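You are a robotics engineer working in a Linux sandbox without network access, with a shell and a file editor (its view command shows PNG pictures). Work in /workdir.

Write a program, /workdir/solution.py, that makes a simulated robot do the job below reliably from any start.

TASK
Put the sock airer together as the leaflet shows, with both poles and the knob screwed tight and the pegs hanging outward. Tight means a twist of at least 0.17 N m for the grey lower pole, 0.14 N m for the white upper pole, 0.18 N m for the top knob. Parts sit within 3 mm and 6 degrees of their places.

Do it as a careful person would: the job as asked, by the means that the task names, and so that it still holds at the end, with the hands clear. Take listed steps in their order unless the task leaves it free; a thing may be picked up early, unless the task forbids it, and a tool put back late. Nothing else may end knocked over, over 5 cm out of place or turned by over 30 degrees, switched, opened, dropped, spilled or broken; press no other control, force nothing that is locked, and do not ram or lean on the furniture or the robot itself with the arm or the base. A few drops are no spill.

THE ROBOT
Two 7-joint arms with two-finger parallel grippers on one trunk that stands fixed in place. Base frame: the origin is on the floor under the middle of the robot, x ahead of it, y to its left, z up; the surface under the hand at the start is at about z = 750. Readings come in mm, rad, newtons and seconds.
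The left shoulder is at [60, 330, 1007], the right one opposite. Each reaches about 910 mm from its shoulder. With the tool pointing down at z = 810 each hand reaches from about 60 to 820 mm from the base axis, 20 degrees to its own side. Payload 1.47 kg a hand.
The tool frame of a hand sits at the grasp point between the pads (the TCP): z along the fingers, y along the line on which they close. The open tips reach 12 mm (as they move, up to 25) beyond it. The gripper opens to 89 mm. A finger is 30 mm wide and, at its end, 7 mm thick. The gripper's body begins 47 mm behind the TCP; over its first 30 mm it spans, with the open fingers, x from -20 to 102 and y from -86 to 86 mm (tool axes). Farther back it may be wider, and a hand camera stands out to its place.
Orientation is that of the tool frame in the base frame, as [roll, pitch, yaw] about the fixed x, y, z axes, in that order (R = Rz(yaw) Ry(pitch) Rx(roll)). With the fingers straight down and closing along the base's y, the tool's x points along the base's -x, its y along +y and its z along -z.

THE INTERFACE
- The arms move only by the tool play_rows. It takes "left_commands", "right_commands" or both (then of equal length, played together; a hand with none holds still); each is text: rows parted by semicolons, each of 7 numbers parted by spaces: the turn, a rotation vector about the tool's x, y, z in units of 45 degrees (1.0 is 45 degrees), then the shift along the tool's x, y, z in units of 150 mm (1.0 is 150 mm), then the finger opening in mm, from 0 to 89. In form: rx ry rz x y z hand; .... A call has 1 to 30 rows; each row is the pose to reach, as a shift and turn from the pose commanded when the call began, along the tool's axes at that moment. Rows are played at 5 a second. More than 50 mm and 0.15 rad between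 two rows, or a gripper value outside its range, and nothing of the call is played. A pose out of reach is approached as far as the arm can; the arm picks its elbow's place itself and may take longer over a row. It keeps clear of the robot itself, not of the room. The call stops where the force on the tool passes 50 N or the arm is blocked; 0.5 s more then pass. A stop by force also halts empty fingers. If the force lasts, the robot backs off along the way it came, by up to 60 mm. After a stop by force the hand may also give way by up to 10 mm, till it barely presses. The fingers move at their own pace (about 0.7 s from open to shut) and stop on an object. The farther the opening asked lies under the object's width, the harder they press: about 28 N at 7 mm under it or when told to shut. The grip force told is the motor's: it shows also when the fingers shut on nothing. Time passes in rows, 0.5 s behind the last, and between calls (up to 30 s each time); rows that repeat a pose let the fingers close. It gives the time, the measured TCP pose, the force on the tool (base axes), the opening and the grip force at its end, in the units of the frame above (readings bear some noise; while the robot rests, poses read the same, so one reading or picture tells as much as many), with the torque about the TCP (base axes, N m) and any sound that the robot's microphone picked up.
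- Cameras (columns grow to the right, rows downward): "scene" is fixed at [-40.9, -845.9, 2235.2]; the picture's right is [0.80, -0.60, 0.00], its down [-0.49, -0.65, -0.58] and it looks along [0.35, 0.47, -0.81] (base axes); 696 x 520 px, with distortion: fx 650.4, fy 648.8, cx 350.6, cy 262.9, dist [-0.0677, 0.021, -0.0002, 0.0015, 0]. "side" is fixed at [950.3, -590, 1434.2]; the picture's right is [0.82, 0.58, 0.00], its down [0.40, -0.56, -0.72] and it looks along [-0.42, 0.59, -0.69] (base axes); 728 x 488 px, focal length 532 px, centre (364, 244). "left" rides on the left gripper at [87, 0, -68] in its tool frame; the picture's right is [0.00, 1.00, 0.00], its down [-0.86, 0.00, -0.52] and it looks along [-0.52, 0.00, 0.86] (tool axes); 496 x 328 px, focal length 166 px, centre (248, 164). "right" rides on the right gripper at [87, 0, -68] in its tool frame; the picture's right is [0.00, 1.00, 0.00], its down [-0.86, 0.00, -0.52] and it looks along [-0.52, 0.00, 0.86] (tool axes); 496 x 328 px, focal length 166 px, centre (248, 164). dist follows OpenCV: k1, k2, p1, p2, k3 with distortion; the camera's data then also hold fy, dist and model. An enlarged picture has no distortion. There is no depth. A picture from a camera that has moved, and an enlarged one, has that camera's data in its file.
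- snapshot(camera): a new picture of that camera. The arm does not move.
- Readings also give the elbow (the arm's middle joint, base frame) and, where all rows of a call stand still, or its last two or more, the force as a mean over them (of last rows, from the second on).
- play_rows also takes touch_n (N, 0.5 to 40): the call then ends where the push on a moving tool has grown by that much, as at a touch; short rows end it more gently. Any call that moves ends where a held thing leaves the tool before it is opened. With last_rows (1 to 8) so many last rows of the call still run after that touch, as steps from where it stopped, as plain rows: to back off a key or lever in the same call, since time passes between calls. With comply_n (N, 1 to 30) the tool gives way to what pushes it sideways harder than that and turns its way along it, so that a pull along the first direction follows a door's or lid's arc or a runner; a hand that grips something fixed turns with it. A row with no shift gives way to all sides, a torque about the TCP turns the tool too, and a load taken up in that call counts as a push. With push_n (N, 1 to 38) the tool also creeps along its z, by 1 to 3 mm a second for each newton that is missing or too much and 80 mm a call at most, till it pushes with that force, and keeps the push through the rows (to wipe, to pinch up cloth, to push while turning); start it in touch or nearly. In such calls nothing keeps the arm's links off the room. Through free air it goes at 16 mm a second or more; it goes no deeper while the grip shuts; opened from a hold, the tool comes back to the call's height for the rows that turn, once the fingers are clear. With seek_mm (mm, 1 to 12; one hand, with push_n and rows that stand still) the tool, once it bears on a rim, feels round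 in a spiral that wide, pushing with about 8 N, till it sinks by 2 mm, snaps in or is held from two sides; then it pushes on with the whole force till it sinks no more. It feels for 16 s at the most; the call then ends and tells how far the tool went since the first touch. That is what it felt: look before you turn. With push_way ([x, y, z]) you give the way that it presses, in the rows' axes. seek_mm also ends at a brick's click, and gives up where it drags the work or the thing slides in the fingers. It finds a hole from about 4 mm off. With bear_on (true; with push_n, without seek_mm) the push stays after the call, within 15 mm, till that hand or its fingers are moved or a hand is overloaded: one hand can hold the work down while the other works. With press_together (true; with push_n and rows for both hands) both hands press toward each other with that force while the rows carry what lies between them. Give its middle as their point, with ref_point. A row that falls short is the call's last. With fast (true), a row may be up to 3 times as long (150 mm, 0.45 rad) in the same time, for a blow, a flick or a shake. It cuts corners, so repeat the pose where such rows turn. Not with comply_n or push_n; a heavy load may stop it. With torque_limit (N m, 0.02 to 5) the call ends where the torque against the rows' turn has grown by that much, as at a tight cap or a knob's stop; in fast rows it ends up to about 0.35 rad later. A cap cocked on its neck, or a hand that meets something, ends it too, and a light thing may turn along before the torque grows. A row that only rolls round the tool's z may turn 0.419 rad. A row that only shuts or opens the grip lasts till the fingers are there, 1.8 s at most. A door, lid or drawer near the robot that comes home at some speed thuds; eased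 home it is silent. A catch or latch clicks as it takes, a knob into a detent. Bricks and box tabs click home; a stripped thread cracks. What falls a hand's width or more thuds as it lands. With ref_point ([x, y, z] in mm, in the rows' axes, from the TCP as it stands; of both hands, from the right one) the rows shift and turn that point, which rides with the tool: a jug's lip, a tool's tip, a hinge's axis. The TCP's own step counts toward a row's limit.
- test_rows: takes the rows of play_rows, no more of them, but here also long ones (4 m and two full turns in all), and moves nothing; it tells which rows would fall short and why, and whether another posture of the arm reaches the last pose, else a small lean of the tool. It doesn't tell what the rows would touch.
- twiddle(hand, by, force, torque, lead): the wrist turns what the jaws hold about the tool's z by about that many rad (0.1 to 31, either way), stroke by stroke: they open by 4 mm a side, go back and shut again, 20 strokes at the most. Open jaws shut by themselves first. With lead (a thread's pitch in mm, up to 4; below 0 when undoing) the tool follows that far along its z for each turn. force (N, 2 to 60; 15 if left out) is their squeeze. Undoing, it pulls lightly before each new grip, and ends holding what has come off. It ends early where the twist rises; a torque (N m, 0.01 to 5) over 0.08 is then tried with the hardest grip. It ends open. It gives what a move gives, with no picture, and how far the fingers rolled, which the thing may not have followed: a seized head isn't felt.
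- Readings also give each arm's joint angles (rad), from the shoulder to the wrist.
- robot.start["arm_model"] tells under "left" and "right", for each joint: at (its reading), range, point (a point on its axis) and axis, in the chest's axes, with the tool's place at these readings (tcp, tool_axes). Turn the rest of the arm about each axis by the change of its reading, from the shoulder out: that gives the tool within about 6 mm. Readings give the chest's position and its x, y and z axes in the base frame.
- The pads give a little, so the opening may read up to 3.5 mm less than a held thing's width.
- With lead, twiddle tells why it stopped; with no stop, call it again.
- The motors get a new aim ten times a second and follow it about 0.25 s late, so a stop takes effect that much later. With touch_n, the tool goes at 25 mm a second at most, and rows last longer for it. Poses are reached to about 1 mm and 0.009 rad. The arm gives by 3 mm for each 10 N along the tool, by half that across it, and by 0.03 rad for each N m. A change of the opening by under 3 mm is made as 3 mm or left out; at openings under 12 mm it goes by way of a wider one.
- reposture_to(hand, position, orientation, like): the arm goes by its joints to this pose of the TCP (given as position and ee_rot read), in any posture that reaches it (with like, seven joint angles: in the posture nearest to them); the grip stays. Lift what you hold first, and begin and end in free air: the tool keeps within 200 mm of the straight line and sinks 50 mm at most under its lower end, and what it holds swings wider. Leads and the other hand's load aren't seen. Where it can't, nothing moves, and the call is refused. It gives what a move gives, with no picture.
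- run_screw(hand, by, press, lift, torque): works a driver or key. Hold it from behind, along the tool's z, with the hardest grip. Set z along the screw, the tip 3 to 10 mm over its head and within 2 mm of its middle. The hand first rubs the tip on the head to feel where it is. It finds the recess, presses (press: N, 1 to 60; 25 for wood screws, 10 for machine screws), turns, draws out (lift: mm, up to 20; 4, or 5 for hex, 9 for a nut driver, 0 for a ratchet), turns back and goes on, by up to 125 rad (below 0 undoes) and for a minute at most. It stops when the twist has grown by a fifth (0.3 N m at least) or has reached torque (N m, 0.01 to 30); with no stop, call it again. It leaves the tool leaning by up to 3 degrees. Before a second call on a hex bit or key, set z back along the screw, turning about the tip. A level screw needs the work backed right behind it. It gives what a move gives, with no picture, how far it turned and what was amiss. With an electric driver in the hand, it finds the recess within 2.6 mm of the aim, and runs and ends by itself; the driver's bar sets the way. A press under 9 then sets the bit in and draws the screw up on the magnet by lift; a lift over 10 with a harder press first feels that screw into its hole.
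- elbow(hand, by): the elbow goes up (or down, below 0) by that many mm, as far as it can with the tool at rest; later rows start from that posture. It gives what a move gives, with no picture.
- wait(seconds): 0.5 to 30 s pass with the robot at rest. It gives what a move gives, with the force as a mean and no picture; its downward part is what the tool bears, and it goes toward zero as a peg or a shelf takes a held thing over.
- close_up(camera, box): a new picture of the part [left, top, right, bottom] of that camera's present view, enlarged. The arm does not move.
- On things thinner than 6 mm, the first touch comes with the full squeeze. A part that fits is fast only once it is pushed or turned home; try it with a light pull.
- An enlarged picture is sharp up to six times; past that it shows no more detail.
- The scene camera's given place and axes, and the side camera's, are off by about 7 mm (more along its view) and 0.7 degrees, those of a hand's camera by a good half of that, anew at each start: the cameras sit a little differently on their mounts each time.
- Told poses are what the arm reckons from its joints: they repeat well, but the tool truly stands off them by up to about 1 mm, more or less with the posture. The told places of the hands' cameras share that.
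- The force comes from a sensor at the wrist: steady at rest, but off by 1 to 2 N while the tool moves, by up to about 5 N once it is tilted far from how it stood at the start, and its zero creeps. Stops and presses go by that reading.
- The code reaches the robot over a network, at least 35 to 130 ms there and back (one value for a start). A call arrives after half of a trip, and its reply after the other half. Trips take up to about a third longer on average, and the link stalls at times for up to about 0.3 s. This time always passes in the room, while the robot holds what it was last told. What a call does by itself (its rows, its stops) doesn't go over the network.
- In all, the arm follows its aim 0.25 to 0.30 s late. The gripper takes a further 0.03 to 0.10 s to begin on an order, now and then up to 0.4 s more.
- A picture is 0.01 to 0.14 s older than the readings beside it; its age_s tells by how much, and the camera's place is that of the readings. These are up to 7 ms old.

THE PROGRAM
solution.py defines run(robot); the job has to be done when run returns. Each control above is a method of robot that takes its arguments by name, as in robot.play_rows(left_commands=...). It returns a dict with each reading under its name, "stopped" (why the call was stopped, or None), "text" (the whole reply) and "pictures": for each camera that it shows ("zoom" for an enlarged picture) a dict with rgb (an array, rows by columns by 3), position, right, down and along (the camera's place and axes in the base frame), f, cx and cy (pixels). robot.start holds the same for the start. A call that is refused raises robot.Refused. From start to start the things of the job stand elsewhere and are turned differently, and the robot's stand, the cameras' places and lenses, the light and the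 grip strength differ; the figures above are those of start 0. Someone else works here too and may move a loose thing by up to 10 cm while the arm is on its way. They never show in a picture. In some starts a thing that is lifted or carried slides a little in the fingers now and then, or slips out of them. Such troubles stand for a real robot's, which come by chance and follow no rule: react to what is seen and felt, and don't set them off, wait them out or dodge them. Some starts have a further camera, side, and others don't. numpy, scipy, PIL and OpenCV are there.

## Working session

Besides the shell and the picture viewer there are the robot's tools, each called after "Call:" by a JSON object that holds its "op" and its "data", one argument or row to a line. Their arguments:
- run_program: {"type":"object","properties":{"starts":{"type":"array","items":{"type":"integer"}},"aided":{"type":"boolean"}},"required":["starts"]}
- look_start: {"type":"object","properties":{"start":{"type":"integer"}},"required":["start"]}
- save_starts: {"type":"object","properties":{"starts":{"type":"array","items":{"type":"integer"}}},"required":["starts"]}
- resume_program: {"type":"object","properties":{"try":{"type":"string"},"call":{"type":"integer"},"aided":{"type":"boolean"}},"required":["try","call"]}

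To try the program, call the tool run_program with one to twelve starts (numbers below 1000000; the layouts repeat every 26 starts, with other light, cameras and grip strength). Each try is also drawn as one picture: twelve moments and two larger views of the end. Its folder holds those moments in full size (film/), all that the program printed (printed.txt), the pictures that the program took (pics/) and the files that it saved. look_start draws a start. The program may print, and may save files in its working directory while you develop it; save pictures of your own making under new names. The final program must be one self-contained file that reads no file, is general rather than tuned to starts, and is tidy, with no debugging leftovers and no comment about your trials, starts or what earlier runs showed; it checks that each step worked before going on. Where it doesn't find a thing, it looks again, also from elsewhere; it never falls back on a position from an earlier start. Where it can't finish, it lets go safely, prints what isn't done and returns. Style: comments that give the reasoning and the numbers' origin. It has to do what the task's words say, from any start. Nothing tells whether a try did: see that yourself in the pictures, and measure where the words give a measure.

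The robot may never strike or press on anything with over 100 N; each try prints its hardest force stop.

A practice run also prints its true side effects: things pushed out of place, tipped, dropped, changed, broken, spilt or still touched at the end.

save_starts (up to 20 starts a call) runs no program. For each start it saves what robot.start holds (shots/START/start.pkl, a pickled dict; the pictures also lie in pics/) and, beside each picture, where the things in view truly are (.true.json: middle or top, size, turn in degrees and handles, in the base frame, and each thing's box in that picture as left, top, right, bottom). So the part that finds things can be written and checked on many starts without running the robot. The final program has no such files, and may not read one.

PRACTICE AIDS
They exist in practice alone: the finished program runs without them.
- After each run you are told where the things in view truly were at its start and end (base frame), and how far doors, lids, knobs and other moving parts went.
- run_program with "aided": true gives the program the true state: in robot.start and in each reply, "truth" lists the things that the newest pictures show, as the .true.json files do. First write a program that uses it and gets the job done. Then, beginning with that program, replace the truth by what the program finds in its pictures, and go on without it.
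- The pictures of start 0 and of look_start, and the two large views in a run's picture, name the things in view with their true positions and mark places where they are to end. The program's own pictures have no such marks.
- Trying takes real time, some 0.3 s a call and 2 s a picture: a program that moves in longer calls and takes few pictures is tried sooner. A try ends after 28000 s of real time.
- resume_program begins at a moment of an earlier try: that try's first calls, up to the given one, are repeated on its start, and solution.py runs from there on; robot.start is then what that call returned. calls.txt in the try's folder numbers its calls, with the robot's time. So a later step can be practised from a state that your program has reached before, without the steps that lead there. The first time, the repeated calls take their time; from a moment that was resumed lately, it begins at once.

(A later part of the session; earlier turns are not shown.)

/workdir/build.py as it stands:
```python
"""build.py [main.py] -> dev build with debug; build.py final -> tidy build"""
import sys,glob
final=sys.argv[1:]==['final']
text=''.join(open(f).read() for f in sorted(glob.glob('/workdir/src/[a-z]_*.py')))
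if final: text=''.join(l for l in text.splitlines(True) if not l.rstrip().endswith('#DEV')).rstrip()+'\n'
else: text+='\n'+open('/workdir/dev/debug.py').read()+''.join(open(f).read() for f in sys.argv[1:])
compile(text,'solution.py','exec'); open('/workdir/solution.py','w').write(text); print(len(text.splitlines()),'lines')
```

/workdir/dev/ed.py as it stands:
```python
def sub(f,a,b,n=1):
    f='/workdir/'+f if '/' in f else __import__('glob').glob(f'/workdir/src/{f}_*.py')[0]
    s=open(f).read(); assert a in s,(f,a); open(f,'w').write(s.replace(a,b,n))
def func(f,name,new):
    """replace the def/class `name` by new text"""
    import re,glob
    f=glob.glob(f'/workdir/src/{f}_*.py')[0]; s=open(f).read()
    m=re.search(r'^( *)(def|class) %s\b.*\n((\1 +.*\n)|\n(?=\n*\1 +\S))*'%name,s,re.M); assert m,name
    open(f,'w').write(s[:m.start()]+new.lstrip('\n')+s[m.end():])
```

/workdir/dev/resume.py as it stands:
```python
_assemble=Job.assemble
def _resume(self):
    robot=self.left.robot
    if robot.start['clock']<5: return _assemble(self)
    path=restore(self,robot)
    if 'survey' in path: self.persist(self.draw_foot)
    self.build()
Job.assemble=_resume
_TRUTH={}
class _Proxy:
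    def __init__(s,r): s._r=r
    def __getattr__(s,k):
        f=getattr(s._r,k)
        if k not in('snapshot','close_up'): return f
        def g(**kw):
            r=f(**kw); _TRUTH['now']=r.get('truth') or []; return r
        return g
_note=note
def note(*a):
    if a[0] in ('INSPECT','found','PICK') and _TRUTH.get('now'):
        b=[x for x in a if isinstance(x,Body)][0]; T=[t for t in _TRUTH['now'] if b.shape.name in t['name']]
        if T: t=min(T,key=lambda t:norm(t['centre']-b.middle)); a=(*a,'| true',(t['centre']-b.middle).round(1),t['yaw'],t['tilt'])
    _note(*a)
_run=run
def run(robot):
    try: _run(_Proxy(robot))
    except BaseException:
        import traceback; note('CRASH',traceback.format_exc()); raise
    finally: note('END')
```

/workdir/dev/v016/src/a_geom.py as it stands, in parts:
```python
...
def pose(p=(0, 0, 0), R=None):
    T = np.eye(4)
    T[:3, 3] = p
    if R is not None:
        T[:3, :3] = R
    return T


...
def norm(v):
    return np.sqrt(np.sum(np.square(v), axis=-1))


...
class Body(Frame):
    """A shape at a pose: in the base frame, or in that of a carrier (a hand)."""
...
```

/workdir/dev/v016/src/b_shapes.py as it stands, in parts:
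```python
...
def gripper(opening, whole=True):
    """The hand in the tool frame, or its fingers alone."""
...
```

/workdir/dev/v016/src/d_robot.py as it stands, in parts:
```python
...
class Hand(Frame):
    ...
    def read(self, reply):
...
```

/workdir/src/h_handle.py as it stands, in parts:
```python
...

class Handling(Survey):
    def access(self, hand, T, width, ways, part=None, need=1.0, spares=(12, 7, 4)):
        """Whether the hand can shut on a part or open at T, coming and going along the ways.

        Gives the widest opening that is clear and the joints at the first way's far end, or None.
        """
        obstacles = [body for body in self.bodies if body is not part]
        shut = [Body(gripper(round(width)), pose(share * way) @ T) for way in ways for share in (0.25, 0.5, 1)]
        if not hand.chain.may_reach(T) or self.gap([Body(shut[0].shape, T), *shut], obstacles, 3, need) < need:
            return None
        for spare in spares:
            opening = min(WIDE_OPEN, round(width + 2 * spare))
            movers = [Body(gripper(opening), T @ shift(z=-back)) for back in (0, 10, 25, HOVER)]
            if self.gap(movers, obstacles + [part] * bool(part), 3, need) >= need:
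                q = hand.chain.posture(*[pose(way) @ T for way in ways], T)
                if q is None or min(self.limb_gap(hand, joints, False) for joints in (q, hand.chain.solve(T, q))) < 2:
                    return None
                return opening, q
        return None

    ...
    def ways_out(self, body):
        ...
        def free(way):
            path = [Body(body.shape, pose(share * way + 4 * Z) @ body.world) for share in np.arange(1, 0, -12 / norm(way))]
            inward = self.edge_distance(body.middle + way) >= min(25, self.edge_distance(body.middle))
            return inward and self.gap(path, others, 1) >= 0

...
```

```bash
cd /workdir; ls /tmp/mock_20 | head; grep -h "PICK\|TROUBLE\|DRAG\|hover\|found.*peg" /tmp/mock_20/*.txt | sed -n '/peg/,$p' | grep -v "PICK.*arm\|PICK.*pole" | cut -c1-230 | sed -n '1,6p;19,42p'; grep -h "DRAG" /tmp/mock_20/*.txt; cat src/b_shapes.py | sed -n '60,122p'
```

```text
log.txt
state_arm1.pkl
state_arm2.pkl
state_arm3.pkl
state_arm4.pkl
state_arm5.pkl
state_arm6.pkl
state_dish1.pkl
state_end.pkl
state_grey1.pkl
[148 180 36 p48] found <peg [ 738.7 -497.3  757.6] tilt85.0 yaw-46.5 q0.91>
[148 180 36 p48] found <peg [ 587.9 -339.2  765.3] tilt84.9 yaw-111.7 q0.91>
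[148 180 36 p48] found <peg [ 814.  -432.   766.9] tilt90.2 yaw80.1 q0.83>
[148 180 36 p48] found <peg [ 680.9 -474.6  756. ] tilt65.9 yaw-10.7 q0.90>
[148 180 36 p48] found <peg [ 564.  -488.5  757.8] tilt85.1 yaw122.9 q0.87>
[148 180 36 p48] found <peg [ 751.3 -390.7  805.9] tilt9.5 yaw-89.0 q0.86>
[637 834 121 p144] PICK left <lock disc [563.4  95.6 758.7] tilt1.4 yaw-0.8 q0.79> w 28 cost 0.50 True T([568.71  93.36 793.19] [175.4 -32.2  13.5]) 52
[643 840 121 p145] hover 0.66 [ 0.08 -0.13 -1.01]
[693 907 126 p154] PICK left <knob [660.4 213.2 758. ] tilt0.2 yaw-0.0 q0.96> w 30.40 cost 0.50 True T([664.36 211.59 791.86] [175.1 -30.9  15.3]) 54
[699 913 126 p155] hover 0.92 [0.8  0.04 0.04]
[750 1006 131 p162] PICK right <peg [ 587.9 -339.2  765.3] tilt84.9 yaw-111.7 q0.91> w 28.40 cost 0.83 True T([ 569.36 -339.38  789.66] [158.7 -29.7  57.2]) 52
[758 1016 137 p163] hover 0.90 [-0.62 -0.68 -0.15]
[797 1063 140 p171] PICK right <peg [ 751.3 -390.7  805.9] tilt9.5 yaw-89.0 q0.86> w 28.40 cost 0.48 True T([ 754.21 -396.71  833.39] [176.1   1.9  13.7]) 52
[803 1069 140 p172] hover 0.93 [ 0.93 -0.71  0.11]
[808 1077 140 p172] TROUBLE the fingers shut to 6.0 mm at the peg
[819 1089 142 p175] found <peg [ 752.  -391.1  806. ] tilt9.6 yaw-88.9 q0.86>
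[819 1089 142 p175] PICK right <peg [ 752.  -391.1  806. ] tilt9.6 yaw-88.9 q0.86> w 28.40 cost 0.60 True T([ 747.46 -397.04  835.91] [175.9   2.2  13.7]) 52
[826 1097 142 p176] hover 0.84 [ 0.14 -0.35  0.01]
[831 1105 142 p176] TROUBLE the fingers shut to 6.0 mm at the peg
[842 1117 144 p179] found <peg [ 751.9 -391.2  806.2] tilt9.7 yaw-88.9 q0.86>
[842 1117 145 p179] PICK right <peg [ 751.9 -391.2  806.2] tilt9.7 yaw-88.9 q0.86> w 28.40 cost 0.71 True T([ 739.1  -397.21  836.83] [175.9   2.1  13.8]) 52
[849 1126 145 p180] hover 0.83 [ 0.39 -0.23 -0.02]
[854 1133 145 p180] TROUBLE the fingers shut to 5.6 mm at the peg
[865 1145 147 p183] found <peg [ 751.8 -391.1  806.2] tilt9.6 yaw-88.6 q0.88>
[865 1145 147 p183] PICK right <peg [ 751.8 -391.1  806.2] tilt9.6 yaw-88.6 q0.88> w 13 cost 0.60 True T([ 746.93 -382.47  835.39] [-125.9  122.3  -13.4]) 37
[872 1154 147 p184] hover 0.95 [-1.14 -0.35  0.12]
[877 1161 147 p184] TROUBLE the fingers shut to 6.6 mm at the peg
[887 1172 149 p187] found <peg [ 751.3 -390.9  805.3] tilt9.6 yaw-88.6 q0.86>
[887 1172 149 p187] PICK right <peg [ 751.3 -390.9  805.3] tilt9.6 yaw-88.6 q0.86> w 13 cost 0.60 True T([ 746.49 -382.12  834.48] [119.2 122.7   5.6]) 37
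[892 1178 149 p188] hover 0.90 [0.25 0.23 0.18]
[1231 1601 178 p251] DRAG right <peg [ 814.  -432.   766.9] tilt90.2 yaw80.1 q0.83> [-103.96  -59.93   -0.  ] T([ 804.86 -413.64  801.31] [117.3 117.3  15.6]) False
    return s.done()


def make_rack():
    """The origin is under the middle of the six arms, which lie 50 mm apart and point along -y."""
    s = Shape("rack", "wood", 4).box(-160, 160, -184, 66, 0, 8).box(-145, 145, -125, -113, 8, 54.5)
    s.box(-145, 145, 28.5, 38.5, 8, 28).box(-145, 145, -29, -19, 8, 28)
    for x in range(-125, 126, 50):
        s.box(x - 3, x + 3, -122, -116, 54.5, 69, edges=False)
        for k in (-1, 1):
            s.box(x + 5 * k, x + 11 * k, 28.5, 38.5, 28, 34, edges=False)
    return s.join()


def tip_of(opening):
    """How far the fingertips reach beyond the TCP: they swing on 55 mm links, 12 mm open, 25 at most."""
    return np.sqrt(55.0 ** 2 - (opening / 2 - 9) ** 2) - 29.9


@functools.cache
def gripper(opening, whole=True):
    """The hand in the tool frame, or its fingers alone."""
    s, y, z = Shape("hand", "dark", 2.5), opening / 2, tip_of(opening)
    for k in (1, -1):
        s.box(-16, 16, k * y, k * (y + 6.5), z - 38, z, edges=False)
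        s.box(-10, 10, k * (y + 6), k * (y + 13), z - 38, z - 7, edges=False)
        links = [(y + 2, z - 37), (13, -72), (46, -90), (y + 50 - opening ** 2 / 900, z - 61 - opening / 5.5),
                 (y + 19, z - 39)]
        s.prism([(k * a, b) for a, b in links][::k], -15, 15, ACROSS, edges=False)
    if not whole:
        return s.done()
    sideways = pose(R=np.column_stack([X, Z, -Y]))
    s.prism([(24, -47), (-24, -47), (-39, -150), (39, -150)], -51, 51, sideways, edges=False)
    s.prism([(90, -50), (70, -62), (30, -115), (36, -130), (98, -90), (110, -72)], -16, 16, sideways, edges=False)
    return s.box(-60, -30, -19, 19, -140, -83, edges=False).done()


def fingertips(opening):
    """The straight parts of the fingertips' outline, as the hand's own camera sees them."""
    s, y, z = Shape("fingertips", "dark", 1.5), opening / 2 + 0.12, tip_of(opening)
    for k in (1, -1):
        s.box(-10, 10, k * (y + 1), k * (y + 3), z - 30, z - 8, edges=False)
        s.line((-11, k * y, z - 1.25), (11, k * y, z - 1.25), Z, -k * Y)
        s.line((-14.6, k * y, z - 30), (-14.6, k * y, z - 5), -X, -k * Y)
        s.line((16, k * (y + 5.94), z - 13), (16, k * (y + 5.94), z - 5), X, k * Y)
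        s.edge([(14.9, k * (y + a), z - 1.15) for a in np.linspace(2.7, 5.1, 6)], Y, X, Z)
    return s.done()


FOOT, DISH, HUB, ARM, PEG, RACK = make_foot(), make_dish(), make_hub(), make_arm(), make_peg(), make_rack()
LOWER = with_stud(Shape("grey pole", "dark").drum(12.05, 0, 70, 0.7), 70, 83)
UPPER = with_stud(Shape("white pole", "white").drum(10.9, 0, 64, 0.7), 64, 122)
DISC = Shape("lock disc", "white").drum(34, 0, 4).drum(14, 4, 16).join().ring(4.4, 16, 1, -1).done()
KNOB = Shape("knob", "teal").drum(15.7, 0, 20, 0.7).ring(4.4, 0, -1, -1).done()      # twelve-sided, taken as round
BOARD = Shape("board", "wood", 5).box(-160, 160, -125, 125, 0, BOARD_THICK).done()
LEAFLET = Shape("leaflet", "white", 6).box(2, 299, -210, 210, -1, 1, T=turn(-60 * DEG * Y)).done()     # A3, on a stand
# Room to keep out of: the trolley behind the board and the laundry behind the rack, from their middles.
TROLLEY = Shape("trolley", step=20).box(150, 600, 130, 520, 0, 800, edges=False).done()
UNSURVEYED = Shape("parts not yet found", step=20).box(330, 900, -600, 600, 0, 130, edges=False).done()
LAUNDRY = (Shape("laundry", step=20).box(230, 600, -700, -170, 0, 30, edges=False)
           .box(90, 600, -700, -270, 0, 30, edges=False).box(240, 600, -700, -290, 0, 110, edges=False).done())
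```

```bash
cd /workdir; grep -h "PICK.*<peg" runs/01[46]*/log.txt | awk '{print}' | grep " 80[0-9]\.[0-9]*\] tilt" | cut -c1-150 | head -5; cat > /tmp/e13.py <<'EOF'
exec(open('/workdir/dev/ed.py').read())
sub('h','''        shut = [Body(gripper(round(width)), pose(share * way) @ T) for way in ways for share in (0.25, 0.5, 1)]''',
'''        shut = [Body(gripper(round(width)), pose(step) @ T) for way in ways for step in steps_of(way)]''')
sub('h','''pose(share * way + 4 * Z) @ body.world) for share in np.arange(1, 0, -12 / norm(way))]''','''pose(step + 4 * Z) @ body.world) for step in steps_of(way)]''')
sub('h','''class Handling(Survey):''','''def steps_of(way):
    """Points along a way, closer together than a finger is wide."""
    return np.linspace(way, 0, int(norm(way) / 16) + 1, endpoint=False)


class Handling(Survey):''')
EOF
python /tmp/e13.py; python build.py dev/resume.py; for n in 0 18; do (timeout 400 python dev/mock.py $n > /tmp/m$n.txt 2>&1) & done; wait;  for n in 0 18; do echo == $n; tail -3 /tmp/m$n.txt | cut -c1-250; grep -h "TROUBLE\|DRAG\|SET DOWN" /tmp/mock_$n/log.txt 2>/dev/null | cut -c1-160 | head -12; done
```

```text
[678 1288 73 p167] PICK right <peg [ 525.2 -442.6  801.6] tilt6.6 yaw-100.6 q0.79> w 28.40 cost 0.60 True T([ 516.41 -452.16  830.36] [-172.7   16.1  
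2259 lines
== 0
The airer is put together.
mock 0 done: clock 1456 calls 1091 cpu 172
[996 1317 165 p215] DRAG right <peg [ 611.8 -263.2  764.9] tilt86.1 yaw132.3 q0.96> [-17.5   30.31   0.  ] T([ 596.66 -253.98  798.39] [166.3 -68.9   0. ]) Fals
[1005 1334 166 p215] TROUBLE there is no getting at the peg
== 18
The airer is put together.
mock 18 done: clock 1363 calls 1029 cpu 87
```

```bash
cd /workdir; mkdir -p dev/v017; cp -r src solution.py dev/v017/
```

```text
(no output)
```

Call:
{"op": "run_program", "data": {
  "starts": [25,44,45,46,47,48,49,50,38,137,138,139]
}}

```text
start 25: the program ran to its end; ended at 2083 s after 1239 calls; force stops 0; side effects: none; picture: runs/017_start25/film.png
truly, at the start (base frame, mm): airer foot middle [705.0, 98.0, 767.0], turned 174.0 degrees; drip dish middle [809.0, 434.0, 765.0], turned 139.0 degrees; slotted hub middle [520.0, 465.0, 772.0], turned -94.0 degrees; lock disc middle [480.0, 351.0, 766.0], turned -57.0 degrees; airer arm middle [500.0, -121.0, 781.0], turned -90.0 degrees; hanging peg middle [685.0, -282.0, 764.0], turned -164.0 degrees; airer arm middle [550.0, -121.0, 781.0], turned -90.0 degrees; hanging peg middle [723.0, -296.0, 764.0], turned -147.0 degrees; airer arm middle [600.0, -121.0, 781.0], turned -90.0 degrees; hanging peg middle [480.0, -297.0, 764.0], turned 5.0 degrees; airer arm middle [650.0, -121.0, 781.0], turned -90.0 degrees; hanging peg middle [587.0, -317.0, 762.0], turned 37.0 degrees; airer arm middle [700.0, -121.0, 781.0], turned -90.0 degrees; hanging peg middle [823.0, -278.0, 758.0], turned 155.0 degrees; airer arm middle [750.0, -121.0, 781.0], turned -90.0 degrees; hanging peg middle [763.0, -215.0, 764.0], turned 94.0 degrees
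truly, at the end (base frame, mm): airer foot middle [517.0, 36.0, 767.0], turned 165.0 degrees; drip dish middle [517.0, 36.0, 775.0], turned 99.0 degrees; slotted hub middle [517.0, 35.0, 919.0], turned -152.0 degrees; lock disc middle [517.0, 36.0, 943.0], turned -92.0 degrees; airer arm middle [582.0, 69.0, 928.0], turned 28.0 degrees; hanging peg middle [405.0, -24.0, 923.0], turned -152.0 degrees; airer arm middle [453.0, 1.0, 929.0], turned -152.0 degrees; hanging peg middle [629.0, 95.0, 923.0], turned 28.0 degrees; airer arm middle [520.0, 108.0, 928.0], turned 88.0 degrees; hanging peg middle [522.0, 162.0, 923.0], turned 88.0 degrees; airer arm middle [579.0, -3.0, 928.0], turned -32.0 degrees; hanging peg middle [410.0, 103.0, 923.0], turned 148.0 degrees; airer arm middle [456.0, 74.0, 929.0], turned 148.0 degrees; hanging peg middle [624.0, -32.0, 923.0], turned -32.0 degrees; airer arm middle [515.0, -37.0, 929.0], turned -92.0 degrees; hanging peg middle [512.0, -91.0, 923.0], turned -92.0 degrees
The airer is put together.

start 44: the program ran to its end; ended at 1822 s after 1191 calls; force stops 0; side effects: none; picture: runs/017_start44/film.png
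truly, at the start (base frame, mm): airer foot middle [640.0, 92.0, 767.0], turned -73.0 degrees; drip dish middle [763.0, 383.0, 767.0], turned -11.0 degrees; slotted hub middle [572.0, 419.0, 772.0], turned -9.0 degrees; lock disc middle [455.0, 351.0, 764.0], turned 129.0 degrees; airer arm middle [500.0, -121.0, 781.0], turned -90.0 degrees; hanging peg middle [641.0, -290.0, 764.0], turned -60.0 degrees; airer arm middle [550.0, -121.0, 781.0], turned -90.0 degrees; hanging peg middle [508.0, -273.0, 764.0], turned 103.0 degrees; airer arm middle [600.0, -121.0, 781.0], turned -90.0 degrees; hanging peg middle [602.0, -288.0, 764.0], turned 158.0 degrees; airer arm middle [650.0, -121.0, 781.0], turned -90.0 degrees; hanging peg middle [568.0, -333.0, 758.0], turned 31.0 degrees; airer arm middle [700.0, -121.0, 781.0], turned -90.0 degrees; hanging peg middle [783.0, -207.0, 763.0], turned 4.0 degrees; airer arm middle [750.0, -121.0, 781.0], turned -90.0 degrees; hanging peg middle [822.0, -261.0, 756.0], turned -125.0 degrees
truly, at the end (base frame, mm): airer foot middle [519.0, 31.0, 767.0], turned -79.0 degrees; drip dish middle [519.0, 30.0, 775.0], turned -91.0 degrees; slotted hub middle [519.0, 31.0, 919.0], turned -56.0 degrees; lock disc middle [518.0, 30.0, 943.0], turned 90.0 degrees; airer arm middle [551.0, 96.0, 929.0], turned 64.0 degrees; hanging peg middle [394.0, 19.0, 923.0], turned -174.0 degrees; airer arm middle [560.0, -30.0, 928.0], turned -56.0 degrees; hanging peg middle [463.0, -83.0, 923.0], turned -115.0 degrees; airer arm middle [479.0, 92.0, 929.0], turned 124.0 degrees; hanging peg middle [645.0, 38.0, 923.0], turned 4.0 degrees; airer arm middle [487.0, -34.0, 928.0], turned -116.0 degrees; hanging peg middle [449.0, 137.0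, 923.0], turned 124.0 degrees; airer arm middle [592.0, 35.0, 929.0], turned 4.0 degrees; hanging peg middle [590.0, -74.0, 923.0], turned -56.0 degrees; airer arm middle [447.0, 25.0, 928.0], turned -174.0 degrees; hanging peg middle [575.0, 144.0, 923.0], turned 64.0 degrees
The airer is put together.

start 45: the program ran to its end; ended at 1991 s after 1245 calls; force stops 0; side effects: none; picture: runs/017_start45/film.png
truly, at the start (base frame, mm): airer foot middle [665.0, -117.0, 767.0], turned -73.0 degrees; drip dish middle [752.0, 212.0, 765.0], turned 76.0 degrees; slotted hub middle [436.0, 213.0, 772.0], turned 131.0 degrees; lock disc middle [431.0, 58.0, 766.0], turned -77.0 degrees; airer arm middle [450.0, -321.0, 781.0], turned -90.0 degrees; hanging peg middle [643.0, -500.0, 764.0], turned -133.0 degrees; airer arm middle [500.0, -321.0, 781.0], turned -90.0 degrees; hanging peg middle [578.0, -393.0, 764.0], turned -52.0 degrees; airer arm middle [549.0, -319.0, 781.0], turned -92.0 degrees; hanging peg middle [533.0, -509.0, 763.0], turned -47.0 degrees; airer arm middle [600.0, -321.0, 781.0], turned -90.0 degrees; hanging peg middle [548.0, -467.0, 764.0], turned -45.0 degrees; airer arm middle [650.0, -321.0, 781.0], turned -90.0 degrees; hanging peg middle [759.0, -325.0, 764.0], turned 168.0 degrees; airer arm middle [700.0, -321.0, 781.0], turned -90.0 degrees; hanging peg middle [780.0, -398.0, 758.0], turned -154.0 degrees
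truly, at the end (base frame, mm): airer foot middle [464.0, -143.0, 767.0], turned -64.0 degrees; drip dish middle [464.0, -143.0, 775.0], turned 16.0 degrees; slotted hub middle [465.0, -143.0, 919.0], turned 83.0 degrees; lock disc middle [464.0, -143.0, 943.0], turned -96.0 degrees; airer arm middle [474.0, -71.0, 928.0], turned 82.0 degrees; hanging peg middle [565.0, -220.0, 923.0], turned -37.0 degrees; airer arm middle [523.0, -187.0, 928.0], turned -37.0 degrees; hanging peg middle [348.0, -192.0, 923.0], turned -157.0 degrees; airer arm middle [407.0, -99.0, 928.0], turned 143.0 degrees; hanging peg middle [449.0, -269.0, 923.0], turned -97.0 degrees; airer arm middle [397.0, -171.0, 929.0], turned -157.0 degrees; hanging peg middle [364.0, -67.0, 923.0], turned 143.0 degrees; airer arm middle [456.0, -215.0, 929.0], turned -97.0 degrees; hanging peg middle [482.0, -18.0, 923.0], turned 82.0 degrees; airer arm middle [532.0, -115.0, 928.0], turned 23.0 degrees; hanging peg middle [581.0, -94.0, 923.0], turned 23.0 degrees
The airer is put together.

start 46: the program ran to its end; ended at 2154 s after 1321 calls; force stops 0; side effects: none; picture: runs/017_start46/film.png
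truly, at the start (base frame, mm): airer foot middle [684.0, -52.0, 767.0], turned 79.0 degrees; drip dish middle [853.0, 286.0, 765.0], turned 116.0 degrees; slotted hub middle [559.0, 265.0, 772.0], turned 126.0 degrees; lock disc middle [564.0, 96.0, 766.0], turned -81.0 degrees; airer arm middle [550.0, -271.0, 781.0], turned -90.0 degrees; hanging peg middle [549.0, -488.0, 756.0], turned 122.0 degrees; airer arm middle [600.0, -271.0, 781.0], turned -90.0 degrees; hanging peg middle [596.0, -351.0, 764.0], turned -112.0 degrees; airer arm middle [650.0, -271.0, 781.0], turned -90.0 degrees; hanging peg middle [694.0, -477.0, 758.0], turned -11.0 degrees; airer arm middle [700.0, -271.0, 781.0], turned -90.0 degrees; hanging peg middle [752.0, -495.0, 756.0], turned -46.0 degrees; airer arm middle [750.0, -271.0, 781.0], turned -90.0 degrees; hanging peg middle [750.0, -396.0, 792.0], turned -90.0 degrees; airer arm middle [800.0, -271.0, 781.0], turned -90.0 degrees; hanging peg middle [803.0, -422.0, 764.0], turned 80.0 degrees
truly, at the end (base frame, mm): airer foot middle [567.0, -114.0, 767.0], turned 74.0 degrees; drip dish middle [567.0, -114.0, 775.0], turned 99.0 degrees; slotted hub middle [567.0, -114.0, 919.0], turned 74.0 degrees; lock disc middle [567.0, -114.0, 943.0], turned -91.0 degrees; airer arm middle [638.0, -96.0, 929.0], turned 14.0 degrees; hanging peg middle [479.0, -24.0, 923.0], turned 134.0 degrees; airer arm middle [497.0, -133.0, 928.0], turned -165.0 degrees; hanging peg middle [445.0, -146.0, 923.0], turned -165.0 degrees; airer arm middle [587.0, -44.0, 928.0], turned 74.0 degrees; hanging peg middle [602.0, 7.0, 923.0], turned 74.0 degrees; airer arm middle [618.0, -166.0, 929.0], turned -46.0 degrees; hanging peg middle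 [656.0, -205.0, 923.0], turned -44.0 degrees; airer arm middle [516.0, -62.0, 928.0], turned 134.0 degrees; hanging peg middle [533.0, -236.0, 923.0], turned -105.0 degrees; airer arm middle [548.0, -184.0, 928.0], turned -105.0 degrees; hanging peg middle [807.0, -423.0, 764.0], turned 80.0 degrees
Not done: there is no getting at the peg. Still to fit: 1 x peg. The threads have not had their last check.

start 47: the program ran to its end; ended at 1905 s after 1152 calls; force stops 0; side effects: none; picture: runs/017_start47/film.png
truly, at the start (base frame, mm): airer foot middle [681.0, 111.0, 767.0], turned 5.0 degrees; drip dish middle [727.0, 407.0, 767.0], turned -60.0 degrees; slotted hub middle [562.0, 458.0, 772.0], turned 123.0 degrees; lock disc middle [543.0, 345.0, 766.0], turned -21.0 degrees; airer arm middle [500.0, -121.0, 781.0], turned -90.0 degrees; hanging peg middle [453.0, -103.0, 762.0], turned -61.0 degrees; airer arm middle [550.0, -121.0, 781.0], turned -90.0 degrees; hanging peg middle [675.0, -330.0, 758.0], turned 115.0 degrees; airer arm middle [600.0, -121.0, 781.0], turned -90.0 degrees; hanging peg middle [769.0, -321.0, 756.0], turned -107.0 degrees; airer arm middle [650.0, -121.0, 781.0], turned -90.0 degrees; hanging peg middle [548.0, -317.0, 760.0], turned -89.0 degrees; airer arm middle [700.0, -121.0, 781.0], turned -90.0 degrees; hanging peg middle [822.0, -283.0, 756.0], turned 47.0 degrees; airer arm middle [750.0, -121.0, 781.0], turned -90.0 degrees; hanging peg middle [823.0, -163.0, 756.0], turned 111.0 degrees
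truly, at the end (base frame, mm): airer foot middle [517.0, 80.0, 767.0], turned 4.0 degrees; drip dish middle [517.0, 81.0, 775.0], turned -119.0 degrees; slotted hub middle [517.0, 80.0, 919.0], turned 79.0 degrees; lock disc middle [516.0, 80.0, 943.0], turned -65.0 degrees; airer arm middle [531.0, 151.0, 928.0], turned 79.0 degrees; hanging peg middle [493.0, -44.0, 923.0], turned -101.0 degrees; airer arm middle [572.0, 32.0, 929.0], turned -41.0 degrees; hanging peg middle [637.0, 120.0, 923.0], turned 19.0 degrees; airer arm middle [462.0, 128.0, 928.0], turned 139.0 degrees; hanging peg middle [422.0, 163.0, 923.0], turned 139.0 degrees; airer arm middle [448.0, 57.0, 928.0], turned -161.0 degrees; hanging peg middle [397.0, 40.0, 923.0], turned -161.0 degrees; airer arm middle [503.0, 9.0, 928.0], turned -101.0 degrees; hanging peg middle [542.0, 204.0, 923.0], turned 79.0 degrees; airer arm middle [586.0, 103.0, 928.0], turned 19.0 degrees; hanging peg middle [612.0, -4.0, 923.0], turned -41.0 degrees
The airer is put together.

start 48: the program ran to its end; ended at 1892 s after 1190 calls; force stops 0; side effects: none; picture: runs/017_start48/film.png
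truly, at the start (base frame, mm): airer foot middle [695.0, -44.0, 767.0], turned -2.0 degrees; drip dish middle [763.0, 305.0, 767.0], turned 90.0 degrees; slotted hub middle [599.0, 376.0, 772.0], turned -125.0 degrees; lock disc middle [519.0, 241.0, 766.0], turned -62.0 degrees; airer arm middle [550.0, -221.0, 781.0], turned -90.0 degrees; hanging peg middle [772.0, -428.0, 756.0], turned -113.0 degrees; airer arm middle [600.0, -221.0, 781.0], turned -90.0 degrees; hanging peg middle [484.0, -328.0, 756.0], turned 38.0 degrees; airer arm middle [650.0, -221.0, 781.0], turned -90.0 degrees; hanging peg middle [562.0, -390.0, 764.0], turned 29.0 degrees; airer arm middle [700.0, -221.0, 781.0], turned -90.0 degrees; hanging peg middle [583.0, -297.0, 764.0], turned -2.0 degrees; airer arm middle [750.0, -221.0, 781.0], turned -90.0 degrees; hanging peg middle [733.0, -379.0, 764.0], turned -49.0 degrees; airer arm middle [800.0, -221.0, 781.0], turned -90.0 degrees; hanging peg middle [766.0, -310.0, 764.0], turned 62.0 degrees
truly, at the end (base frame, mm): airer foot middle [569.0, -13.0, 767.0], turned 4.0 degrees; drip dish middle [568.0, -13.0, 775.0], turned 49.0 degrees; slotted hub middle [569.0, -13.0, 919.0], turned -146.0 degrees; lock disc middle [569.0, -13.0, 943.0], turned -70.0 degrees; airer arm middle [635.0, -45.0, 929.0], turned -26.0 degrees; hanging peg middle [674.0, 57.0, 923.0], turned 34.0 degrees; airer arm middle [564.0, 59.0, 928.0], turned 94.0 degrees; hanging peg middle [683.0, -69.0, 923.0], turned -26.0 degrees; airer arm middle [509.0, -54.0, 928.0], turned -146.0 degrees; hanging peg middle [456.0, 42.0, 923.0], turned 154.0 degrees; airer arm middle [630.0, 27.0, 928.0], turned 34.0 degrees; hanging peg middle [463.0, -84.0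, 923.0], turned -153.0 degrees; airer arm middle [574.0, -85.0, 928.0], turned -86.0 degrees; hanging peg middle [560.0, 113.0, 923.0], turned 94.0 degrees; airer arm middle [504.0, 19.0, 928.0], turned 154.0 degrees; hanging peg middle [578.0, -139.0, 923.0], turned -86.0 degrees
The airer is put together.

start 49: the program ran to its end; ended at 1906 s after 1179 calls; force stops 0; side effects: none; picture: runs/017_start49/film.png
truly, at the start (base frame, mm): airer foot middle [711.0, 105.0, 767.0], turned 69.0 degrees; drip dish middle [753.0, 400.0, 767.0], turned 115.0 degrees; slotted hub middle [606.0, 490.0, 771.0], turned -69.0 degrees; lock disc middle [477.0, 279.0, 766.0], turned -158.0 degrees; airer arm middle [500.0, -121.0, 781.0], turned -90.0 degrees; hanging peg middle [438.0, -248.0, 756.0], turned 8.0 degrees; airer arm middle [550.0, -121.0, 781.0], turned -90.0 degrees; hanging peg middle [531.0, -325.0, 756.0], turned -84.0 degrees; airer arm middle [600.0, -121.0, 781.0], turned -90.0 degrees; hanging peg middle [732.0, -332.0, 758.0], turned -8.0 degrees; airer arm middle [650.0, -121.0, 781.0], turned -90.0 degrees; hanging peg middle [591.0, -291.0, 764.0], turned -32.0 degrees; airer arm middle [700.0, -121.0, 781.0], turned -90.0 degrees; hanging peg middle [737.0, -272.0, 764.0], turned 99.0 degrees; airer arm middle [750.0, -121.0, 781.0], turned -90.0 degrees; hanging peg middle [763.0, -196.0, 764.0], turned -91.0 degrees
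truly, at the end (base frame, mm): airer foot middle [518.0, 42.0, 767.0], turned 63.0 degrees; drip dish middle [519.0, 41.0, 775.0], turned 34.0 degrees; slotted hub middle [518.0, 42.0, 919.0], turned -119.0 degrees; lock disc middle [518.0, 41.0, 943.0], turned 160.0 degrees; airer arm middle [591.0, 43.0, 928.0], turned 1.0 degrees; hanging peg middle [457.0, -69.0, 923.0], turned -119.0 degrees; airer arm middle [481.0, 105.0, 929.0], turned 121.0 degrees; hanging peg middle [645.0, 43.0, 923.0], turned 1.0 degrees; airer arm middle [556.0, -21.0, 929.0], turned -59.0 degrees; hanging peg middle [580.0, 152.0, 923.0], turned 61.0 degrees; airer arm middle [483.0, -22.0, 929.0], turned -119.0 degrees; hanging peg middle [583.0, -67.0, 923.0], turned -59.0 degrees; airer arm middle [554.0, 105.0, 929.0], turned 61.0 degrees; hanging peg middle [454.0, 151.0, 923.0], turned 121.0 degrees; airer arm middle [445.0, 41.0, 929.0], turned -179.0 degrees; hanging peg middle [392.0, 40.0, 923.0], turned -179.0 degrees
The airer is put together.

start 50: the program ran to its end; ended at 1935 s after 1215 calls; force stops 0; side effects: none; picture: runs/017_start50/film.png
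truly, at the start (base frame, mm): airer foot middle [587.0, 39.0, 767.0], turned -91.0 degrees; drip dish middle [743.0, 370.0, 767.0], turned 90.0 degrees; slotted hub middle [545.0, 352.0, 772.0], turned 92.0 degrees; lock disc middle [437.0, 324.0, 766.0], turned 167.0 degrees; airer arm middle [450.0, -171.0, 781.0], turned -90.0 degrees; hanging peg middle [579.0, -388.0, 758.0], turned 97.0 degrees; airer arm middle [500.0, -171.0, 781.0], turned -90.0 degrees; hanging peg middle [624.0, -241.0, 766.0], turned -94.0 degrees; airer arm middle [550.0, -171.0, 781.0], turned -90.0 degrees; hanging peg middle [448.0, -315.0, 764.0], turned -93.0 degrees; airer arm middle [600.0, -171.0, 781.0], turned -90.0 degrees; hanging peg middle [668.0, -376.0, 760.0], turned 19.0 degrees; airer arm middle [650.0, -171.0, 781.0], turned -89.0 degrees; hanging peg middle [737.0, -162.0, 763.0], turned 2.0 degrees; airer arm middle [699.0, -171.0, 781.0], turned -90.0 degrees; hanging peg middle [741.0, -270.0, 763.0], turned 118.0 degrees
truly, at the end (base frame, mm): airer foot middle [469.0, 9.0, 767.0], turned -96.0 degrees; drip dish middle [470.0, 9.0, 775.0], turned 28.0 degrees; slotted hub middle [469.0, 9.0, 919.0], turned 36.0 degrees; lock disc middle [470.0, 9.0, 943.0], turned 119.0 degrees; airer arm middle [536.0, -21.0, 928.0], turned -24.0 degrees; hanging peg middle [572.0, 83.0, 923.0], turned 36.0 degrees; airer arm middle [462.0, 81.0, 929.0], turned 96.0 degrees; hanging peg middle [482.0, -117.0, 923.0], turned -84.0 degrees; airer arm middle [410.0, -34.0, 929.0], turned -144.0 degrees; hanging peg middle [367.0, -65.0, 923.0], turned -144.0 degrees; airer arm middle [529.0, 52.0, 928.0], turned 36.0 degrees; hanging peg middle [456.0, 135.0, 923.0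], turned 96.0 degrees; airer arm middle [477.0, -63.0, 928.0], turned -84.0 degrees; hanging peg middle [354.0, 61.0, 923.0], turned 156.0 degrees; airer arm middle [403.0, 39.0, 929.0], turned 156.0 degrees; hanging peg middle [585.0, -43.0, 923.0], turned -24.0 degrees
The airer is put together.

start 38: the program crashed; ended at 353 s after 243 calls; force stops 0; side effects: none; picture: runs/017_start38/film.png
truly, at the start (base frame, mm): airer foot middle [550.0, -74.0, 767.0], turned 26.0 degrees; drip dish middle [674.0, 291.0, 767.0], turned 84.0 degrees; slotted hub middle [490.0, 260.0, 772.0], turned 90.0 degrees; lock disc middle [353.0, 158.0, 764.0], turned 73.0 degrees; airer arm middle [400.0, -271.0, 781.0], turned -90.0 degrees; hanging peg middle [379.0, -403.0, 764.0], turned -112.0 degrees; airer arm middle [450.0, -271.0, 781.0], turned -90.0 degrees; hanging peg middle [638.0, -516.0, 756.0], turned 170.0 degrees; airer arm middle [500.0, -271.0, 781.0], turned -90.0 degrees; hanging peg middle [391.0, -497.0, 756.0], turned -140.0 degrees; airer arm middle [550.0, -271.0, 781.0], turned -90.0 degrees; hanging peg middle [558.0, -460.0, 763.0], turned -90.0 degrees; airer arm middle [600.0, -271.0, 781.0], turned -90.0 degrees; hanging peg middle [624.0, -434.0, 764.0], turned 149.0 degrees; airer arm middle [650.0, -271.0, 781.0], turned -90.0 degrees; hanging peg middle [723.0, -401.0, 758.0], turned -158.0 degrees
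truly, at the end (base frame, mm): airer foot middle [447.0, -34.0, 767.0], turned 24.0 degrees; drip dish middle [447.0, -35.0, 775.0], turned 3.0 degrees; slotted hub middle [490.0, 260.0, 772.0], turned 90.0 degrees; lock disc middle [353.0, 158.0, 764.0], turned 73.0 degrees; airer arm middle [400.0, -271.0, 781.0], turned -90.0 degrees; hanging peg middle [379.0, -403.0, 764.0], turned -112.0 degrees; airer arm middle [450.0, -271.0, 781.0], turned -90.0 degrees; hanging peg middle [638.0, -516.0, 756.0], turned 170.0 degrees; airer arm middle [500.0, -271.0, 781.0], turned -90.0 degrees; hanging peg middle [391.0, -497.0, 756.0], turned -140.0 degrees; airer arm middle [550.0, -271.0, 781.0], turned -90.0 degrees; hanging peg middle [558.0, -460.0, 763.0], turned -90.0 degrees; airer arm middle [600.0, -271.0, 781.0], turned -90.0 degrees; hanging peg middle [624.0, -434.0, 764.0], turned 149.0 degrees; airer arm middle [650.0, -271.0, 781.0], turned -90.0 degrees; hanging peg middle [723.0, -401.0, 758.0], turned -158.0 degrees
Traceback (most recent call last):
  File "solution.py", line 2256, in run
    try: _run(_Proxy(robot))
         ~~~~^^^^^^^^^^^^^^^
  File "solution.py", line 2181, in run
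    job.assemble()
    ~~~~~~~~~~~~^^
  File "solution.py", line 2234, in _resume
    if robot.start['clock']<5: return _assemble(self)
                                      ~~~~~~~~~^^^^^^
  File "solution.py", line 2155, in assemble
    self.build()
    ~~~~~~~~~~^^
  File "solution.py", line 2161, in build
    self.persist(self.fit_part, step)
    ~~~~~~~~~~~~^^^^^^^^^^^^^^^^^^^^^
  File "solution.py", line 2145, in persist
    return action(*arguments)
  File "solution.py", line 2114, in fit_part
    self.put_on(step)
    ~~~~~~~~~~~^^^^^^
  File "solution.py", line 2070, in put_on
    hand, seat, T, opening, q = self.fetch(step)
                                ~~~~~~~~~~^^^^^^
  File "solution.py", line 1948, in fetch
    self.hand_over(hand, *passing)
    ~~~~~~~~~~~~~~^^^^^^^^^^^^^^^^
  File "solution.py", line 1732, in hand_over
    self.measure(body, [hand.look(body.middle, body.shape.radius + 5) for hand in (taker, giver)])
    ~~~~~~~~~~~~^^^^^^^^^^^^^^^^^^^^^^^^^^^^^^^^^^^^^^^^^^^^^^^^^^^^^^^^^^^^^^^^^^^^^^^^^^^^^^^^^^
  File "solution.py", line 1304, in measure
    slack = slack or ((0.15, 5) if len({view.station for view in views}) > 1 else (0.005, 0.3))
                                        ^^^^^^^^^^^^
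AttributeError: 'NoneType' object has no attribute 'station'

start 137: the program ran to its end; ended at 1996 s after 1194 calls; force stops 0; side effects: none; picture: runs/017_start137/film.png
truly, at the start (base frame, mm): airer foot middle [724.0, 111.0, 767.0], turned 106.0 degrees; drip dish middle [758.0, 411.0, 767.0], turned -130.0 degrees; slotted hub middle [577.0, 484.0, 772.0], turned 95.0 degrees; lock disc middle [527.0, 250.0, 766.0], turned 67.0 degrees; airer arm middle [500.0, -121.0, 781.0], turned -90.0 degrees; hanging peg middle [482.0, -203.0, 764.0], turned -174.0 degrees; airer arm middle [550.0, -121.0, 781.0], turned -90.0 degrees; hanging peg middle [471.0, -330.0, 758.0], turned -8.0 degrees; airer arm middle [600.0, -121.0, 781.0], turned -90.0 degrees; hanging peg middle [537.0, -337.0, 758.0], turned 106.0 degrees; airer arm middle [650.0, -120.0, 781.0], turned -90.0 degrees; hanging peg middle [746.0, -296.0, 765.0], turned 157.0 degrees; airer arm middle [700.0, -120.0, 781.0], turned -90.0 degrees; hanging peg middle [789.0, -251.0, 764.0], turned -57.0 degrees; airer arm middle [750.0, -120.0, 781.0], turned -90.0 degrees; hanging peg middle [847.0, -243.0, 758.0], turned 151.0 degrees
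truly, at the end (base frame, mm): airer foot middle [517.0, 51.0, 767.0], turned 112.0 degrees; drip dish middle [517.0, 50.0, 775.0], turned -171.0 degrees; slotted hub middle [517.0, 51.0, 919.0], turned 43.0 degrees; lock disc middle [517.0, 51.0, 943.0], turned 27.0 degrees; airer arm middle [587.0, 30.0, 928.0], turned -17.0 degrees; hanging peg middle [546.0, -72.0, 923.0], turned -77.0 degrees; airer arm middle [501.0, 122.0, 928.0], turned 103.0 degrees; hanging peg middle [424.0, -35.0, 923.0], turned -137.0 degrees; airer arm middle [464.0, 1.0, 928.0], turned -137.0 degrees; hanging peg middle [396.0, 89.0, 923.0], turned 163.0 degrees; airer arm middle [448.0, 73.0, 928.0], turned 163.0 degrees; hanging peg middle [610.0, 137.0, 923.0], turned 43.0 degrees; airer arm middle [534.0, -20.0, 928.0], turned -77.0 degrees; hanging peg middle [638.0, 13.0, 923.0], turned -17.0 degrees; airer arm middle [570.0, 101.0, 929.0], turned 43.0 degrees; hanging peg middle [489.0, 174.0, 923.0], turned 103.0 degrees
The airer is put together.

start 138: the program ran to its end; ended at 1886 s after 1199 calls; force stops 0; side effects: none; picture: runs/017_start138/film.png
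truly, at the start (base frame, mm): airer foot middle [652.0, 82.0, 767.0], turned -57.0 degrees; drip dish middle [646.0, 393.0, 767.0], turned 90.0 degrees; slotted hub middle [446.0, 461.0, 772.0], turned 110.0 degrees; lock disc middle [419.0, 263.0, 766.0], turned 65.0 degrees; airer arm middle [453.0, -127.0, 781.0], turned -92.0 degrees; hanging peg middle [438.0, -343.0, 758.0], turned 101.0 degrees; airer arm middle [503.0, -128.0, 781.0], turned -92.0 degrees; hanging peg middle [564.0, -238.0, 791.0], turned 31.0 degrees; airer arm middle [553.0, -130.0, 781.0], turned -92.0 degrees; hanging peg middle [408.0, -252.0, 763.0], turned -95.0 degrees; airer arm middle [603.0, -131.0, 781.0], turned -92.0 degrees; hanging peg middle [660.0, -343.0, 758.0], turned 135.0 degrees; airer arm middle [653.0, -132.0, 781.0], turned -92.0 degrees; hanging peg middle [754.0, -152.0, 762.0], turned -35.0 degrees; airer arm middle [703.0, -134.0, 781.0], turned -92.0 degrees; hanging peg middle [784.0, -232.0, 758.0], turned -5.0 degrees
truly, at the end (base frame, mm): airer foot middle [467.0, 37.0, 767.0], turned -58.0 degrees; drip dish middle [468.0, 38.0, 775.0], turned -10.0 degrees; slotted hub middle [467.0, 38.0, 919.0], turned 60.0 degrees; lock disc middle [467.0, 37.0, 943.0], turned 42.0 degrees; airer arm middle [540.0, 38.0, 928.0], turned 0.0 degrees; hanging peg middle [594.0, 37.0, 923.0], turned 0.0 degrees; airer arm middle [431.0, 101.0, 928.0], turned 120.0 degrees; hanging peg middle [341.0, 37.0, 923.0], turned -180.0 degrees; airer arm middle [504.0, -25.0, 928.0], turned -60.0 degrees; hanging peg middle [405.0, -72.0, 923.0], turned -120.0 degrees; airer arm middle [431.0, -26.0, 928.0], turned -120.0 degrees; hanging peg middle [531.0, 147.0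, 923.0], turned 60.0 degrees; airer arm middle [504.0, 101.0, 929.0], turned 60.0 degrees; hanging peg middle [531.0, -72.0, 923.0], turned -60.0 degrees; airer arm middle [395.0, 38.0, 928.0], turned -180.0 degrees; hanging peg middle [404.0, 147.0, 923.0], turned 120.0 degrees
The airer is put together.

start 139: the program ran to its end; ended at 1887 s after 1171 calls; force stops 0; side effects: none; picture: runs/017_start139/film.png
truly, at the start (base frame, mm): airer foot middle [652.0, -147.0, 767.0], turned -95.0 degrees; drip dish middle [654.0, 180.0, 767.0], turned 87.0 degrees; slotted hub middle [425.0, 215.0, 772.0], turned -26.0 degrees; lock disc middle [408.0, 45.0, 766.0], turned 0.0 degrees; airer arm middle [450.0, -321.0, 781.0], turned -90.0 degrees; hanging peg middle [695.0, -490.0, 764.0], turned -90.0 degrees; airer arm middle [500.0, -321.0, 781.0], turned -90.0 degrees; hanging peg middle [607.0, -486.0, 764.0], turned 180.0 degrees; airer arm middle [550.0, -321.0, 781.0], turned -90.0 degrees; hanging peg middle [453.0, -495.0, 764.0], turned 73.0 degrees; airer arm middle [600.0, -321.0, 781.0], turned -90.0 degrees; hanging peg middle [645.0, -502.0, 764.0], turned -157.0 degrees; airer arm middle [650.0, -321.0, 781.0], turned -90.0 degrees; hanging peg middle [750.0, -375.0, 760.0], turned -13.0 degrees; airer arm middle [700.0, -321.0, 781.0], turned -90.0 degrees; hanging peg middle [772.0, -408.0, 756.0], turned -37.0 degrees
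truly, at the end (base frame, mm): airer foot middle [466.0, -154.0, 767.0], turned -104.0 degrees; drip dish middle [467.0, -154.0, 775.0], turned 46.0 degrees; slotted hub middle [466.0, -154.0, 919.0], turned -49.0 degrees; lock disc middle [466.0, -155.0, 943.0], turned -12.0 degrees; airer arm middle [490.0, -86.0, 928.0], turned 71.0 degrees; hanging peg middle [548.0, -250.0, 923.0], turned -49.0 degrees; airer arm middle [514.0, -209.0, 928.0], turned -49.0 degrees; hanging peg middle [342.0, -179.0, 923.0], turned -169.0 degrees; airer arm middle [418.0, -100.0, 928.0], turned 131.0 degrees; hanging peg middle [424.0, -274.0, 923.0], turned -109.0 degrees; airer arm middle [394.0, -168.0, 928.0], turned -169.0 degrees; hanging peg middle [383.0, -59.0, 923.0], turned 131.0 degrees; airer arm middle [442.0, -223.0, 928.0], turned -109.0 degrees; hanging peg middle [508.0, -35.0, 923.0], turned 71.0 degrees; airer arm middle [538.0, -141.0, 929.0], turned 11.0 degrees; hanging peg middle [590.0, -130.0, 923.0], turned 11.0 degrees
The airer is put together.
```

```bash
cd /workdir; for n in 25 44 45 46 47 48 49 50 38 137 138 139; do echo "== $n"; grep -h "TROUBLE\|DRAG\|SET DOWN" runs/017_start$n/log.txt | cut -c1-130 | head -16; grep -c "thud" runs/017_start$n/log.txt; done
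```

```text
== 25
[803 1482 114 p166] TROUBLE the right hand was stopped on its way: stopped (right hand): the held thing left the tool; the command
0
== 44
[854 1394 77 p171] TROUBLE the peg does not go down
[877 1418 78 p175] TROUBLE the peg does not go down
0
== 45
[376 720 87 p87] TROUBLE the hub is not where it was
0
== 46
[1129 1820 105 p223] DRAG right <peg [ 814.2 -432.2  765. ] tilt85.8 yaw80.1 q0.88> [-103.94  -59.98    0.  ] T([ 805.   -413.76  
[1138 1843 106 p223] TROUBLE there is no getting at the peg
[1147 1850 108 p226] DRAG right <peg [ 814.9 -430.3  764.7] tilt86.1 yaw80.5 q0.85> [-27.51 -47.62   0.  ] T([ 799.15 -411.22  803
[1157 1872 108 p226] TROUBLE there is no getting at the peg
[1167 1883 110 p229] DRAG right <peg [ 814.2 -432.2  765.2] tilt85.1 yaw80.2 q0.86> [-103.94  -59.98    0.  ] T([ 805.09 -413.83  
[1176 1908 110 p229] TROUBLE there is no getting at the peg
[1184 1914 113 p232] TROUBLE there is no getting at the peg
[1194 1926 115 p235] DRAG right <peg [ 814.5 -432.5  764.9] tilt85.9 yaw80.0 q0.85> [-103.94  -59.98    0.  ] T([ 805.43 -414.1   
[1205 1954 115 p235] TROUBLE there is no getting at the peg
[1214 1962 117 p238] DRAG right <peg [ 815.4 -432.3  764.9] tilt86.5 yaw80.4 q0.85> [-103.94  -59.98    0.  ] T([ 806.15 -413.9   
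[1223 1987 117 p238] TROUBLE there is no getting at the peg
[1231 1994 120 p241] TROUBLE there is no getting at the peg
[1241 2007 122 p244] DRAG right <peg [ 815.4 -432.8  765. ] tilt86.3 yaw80.2 q0.86> [-103.94  -59.98    0.  ] T([ 806.21 -414.42  
[1252 2035 122 p244] TROUBLE there is no getting at the peg
[1261 2043 124 p247] DRAG right <peg [ 816.4 -432.4  764.8] tilt86.1 yaw80.3 q0.86> [-103.94  -59.98    0.  ] T([ 807.23 -414.04  
[1270 2069 124 p247] TROUBLE there is no getting at the peg
0
== 47
0
== 48
0
== 49
0
== 50
0
== 38
[234 332 80 p65] SET DOWN left grey pole T([475.78 474.18 783.68] [ 127.3 -127.3    0. ])
0
== 137
[1039 1782 114 p211] TROUBLE the peg is not where it was
0
== 138
[967 1566 99 p200] TROUBLE the peg is not where it was
0
== 139
0
```

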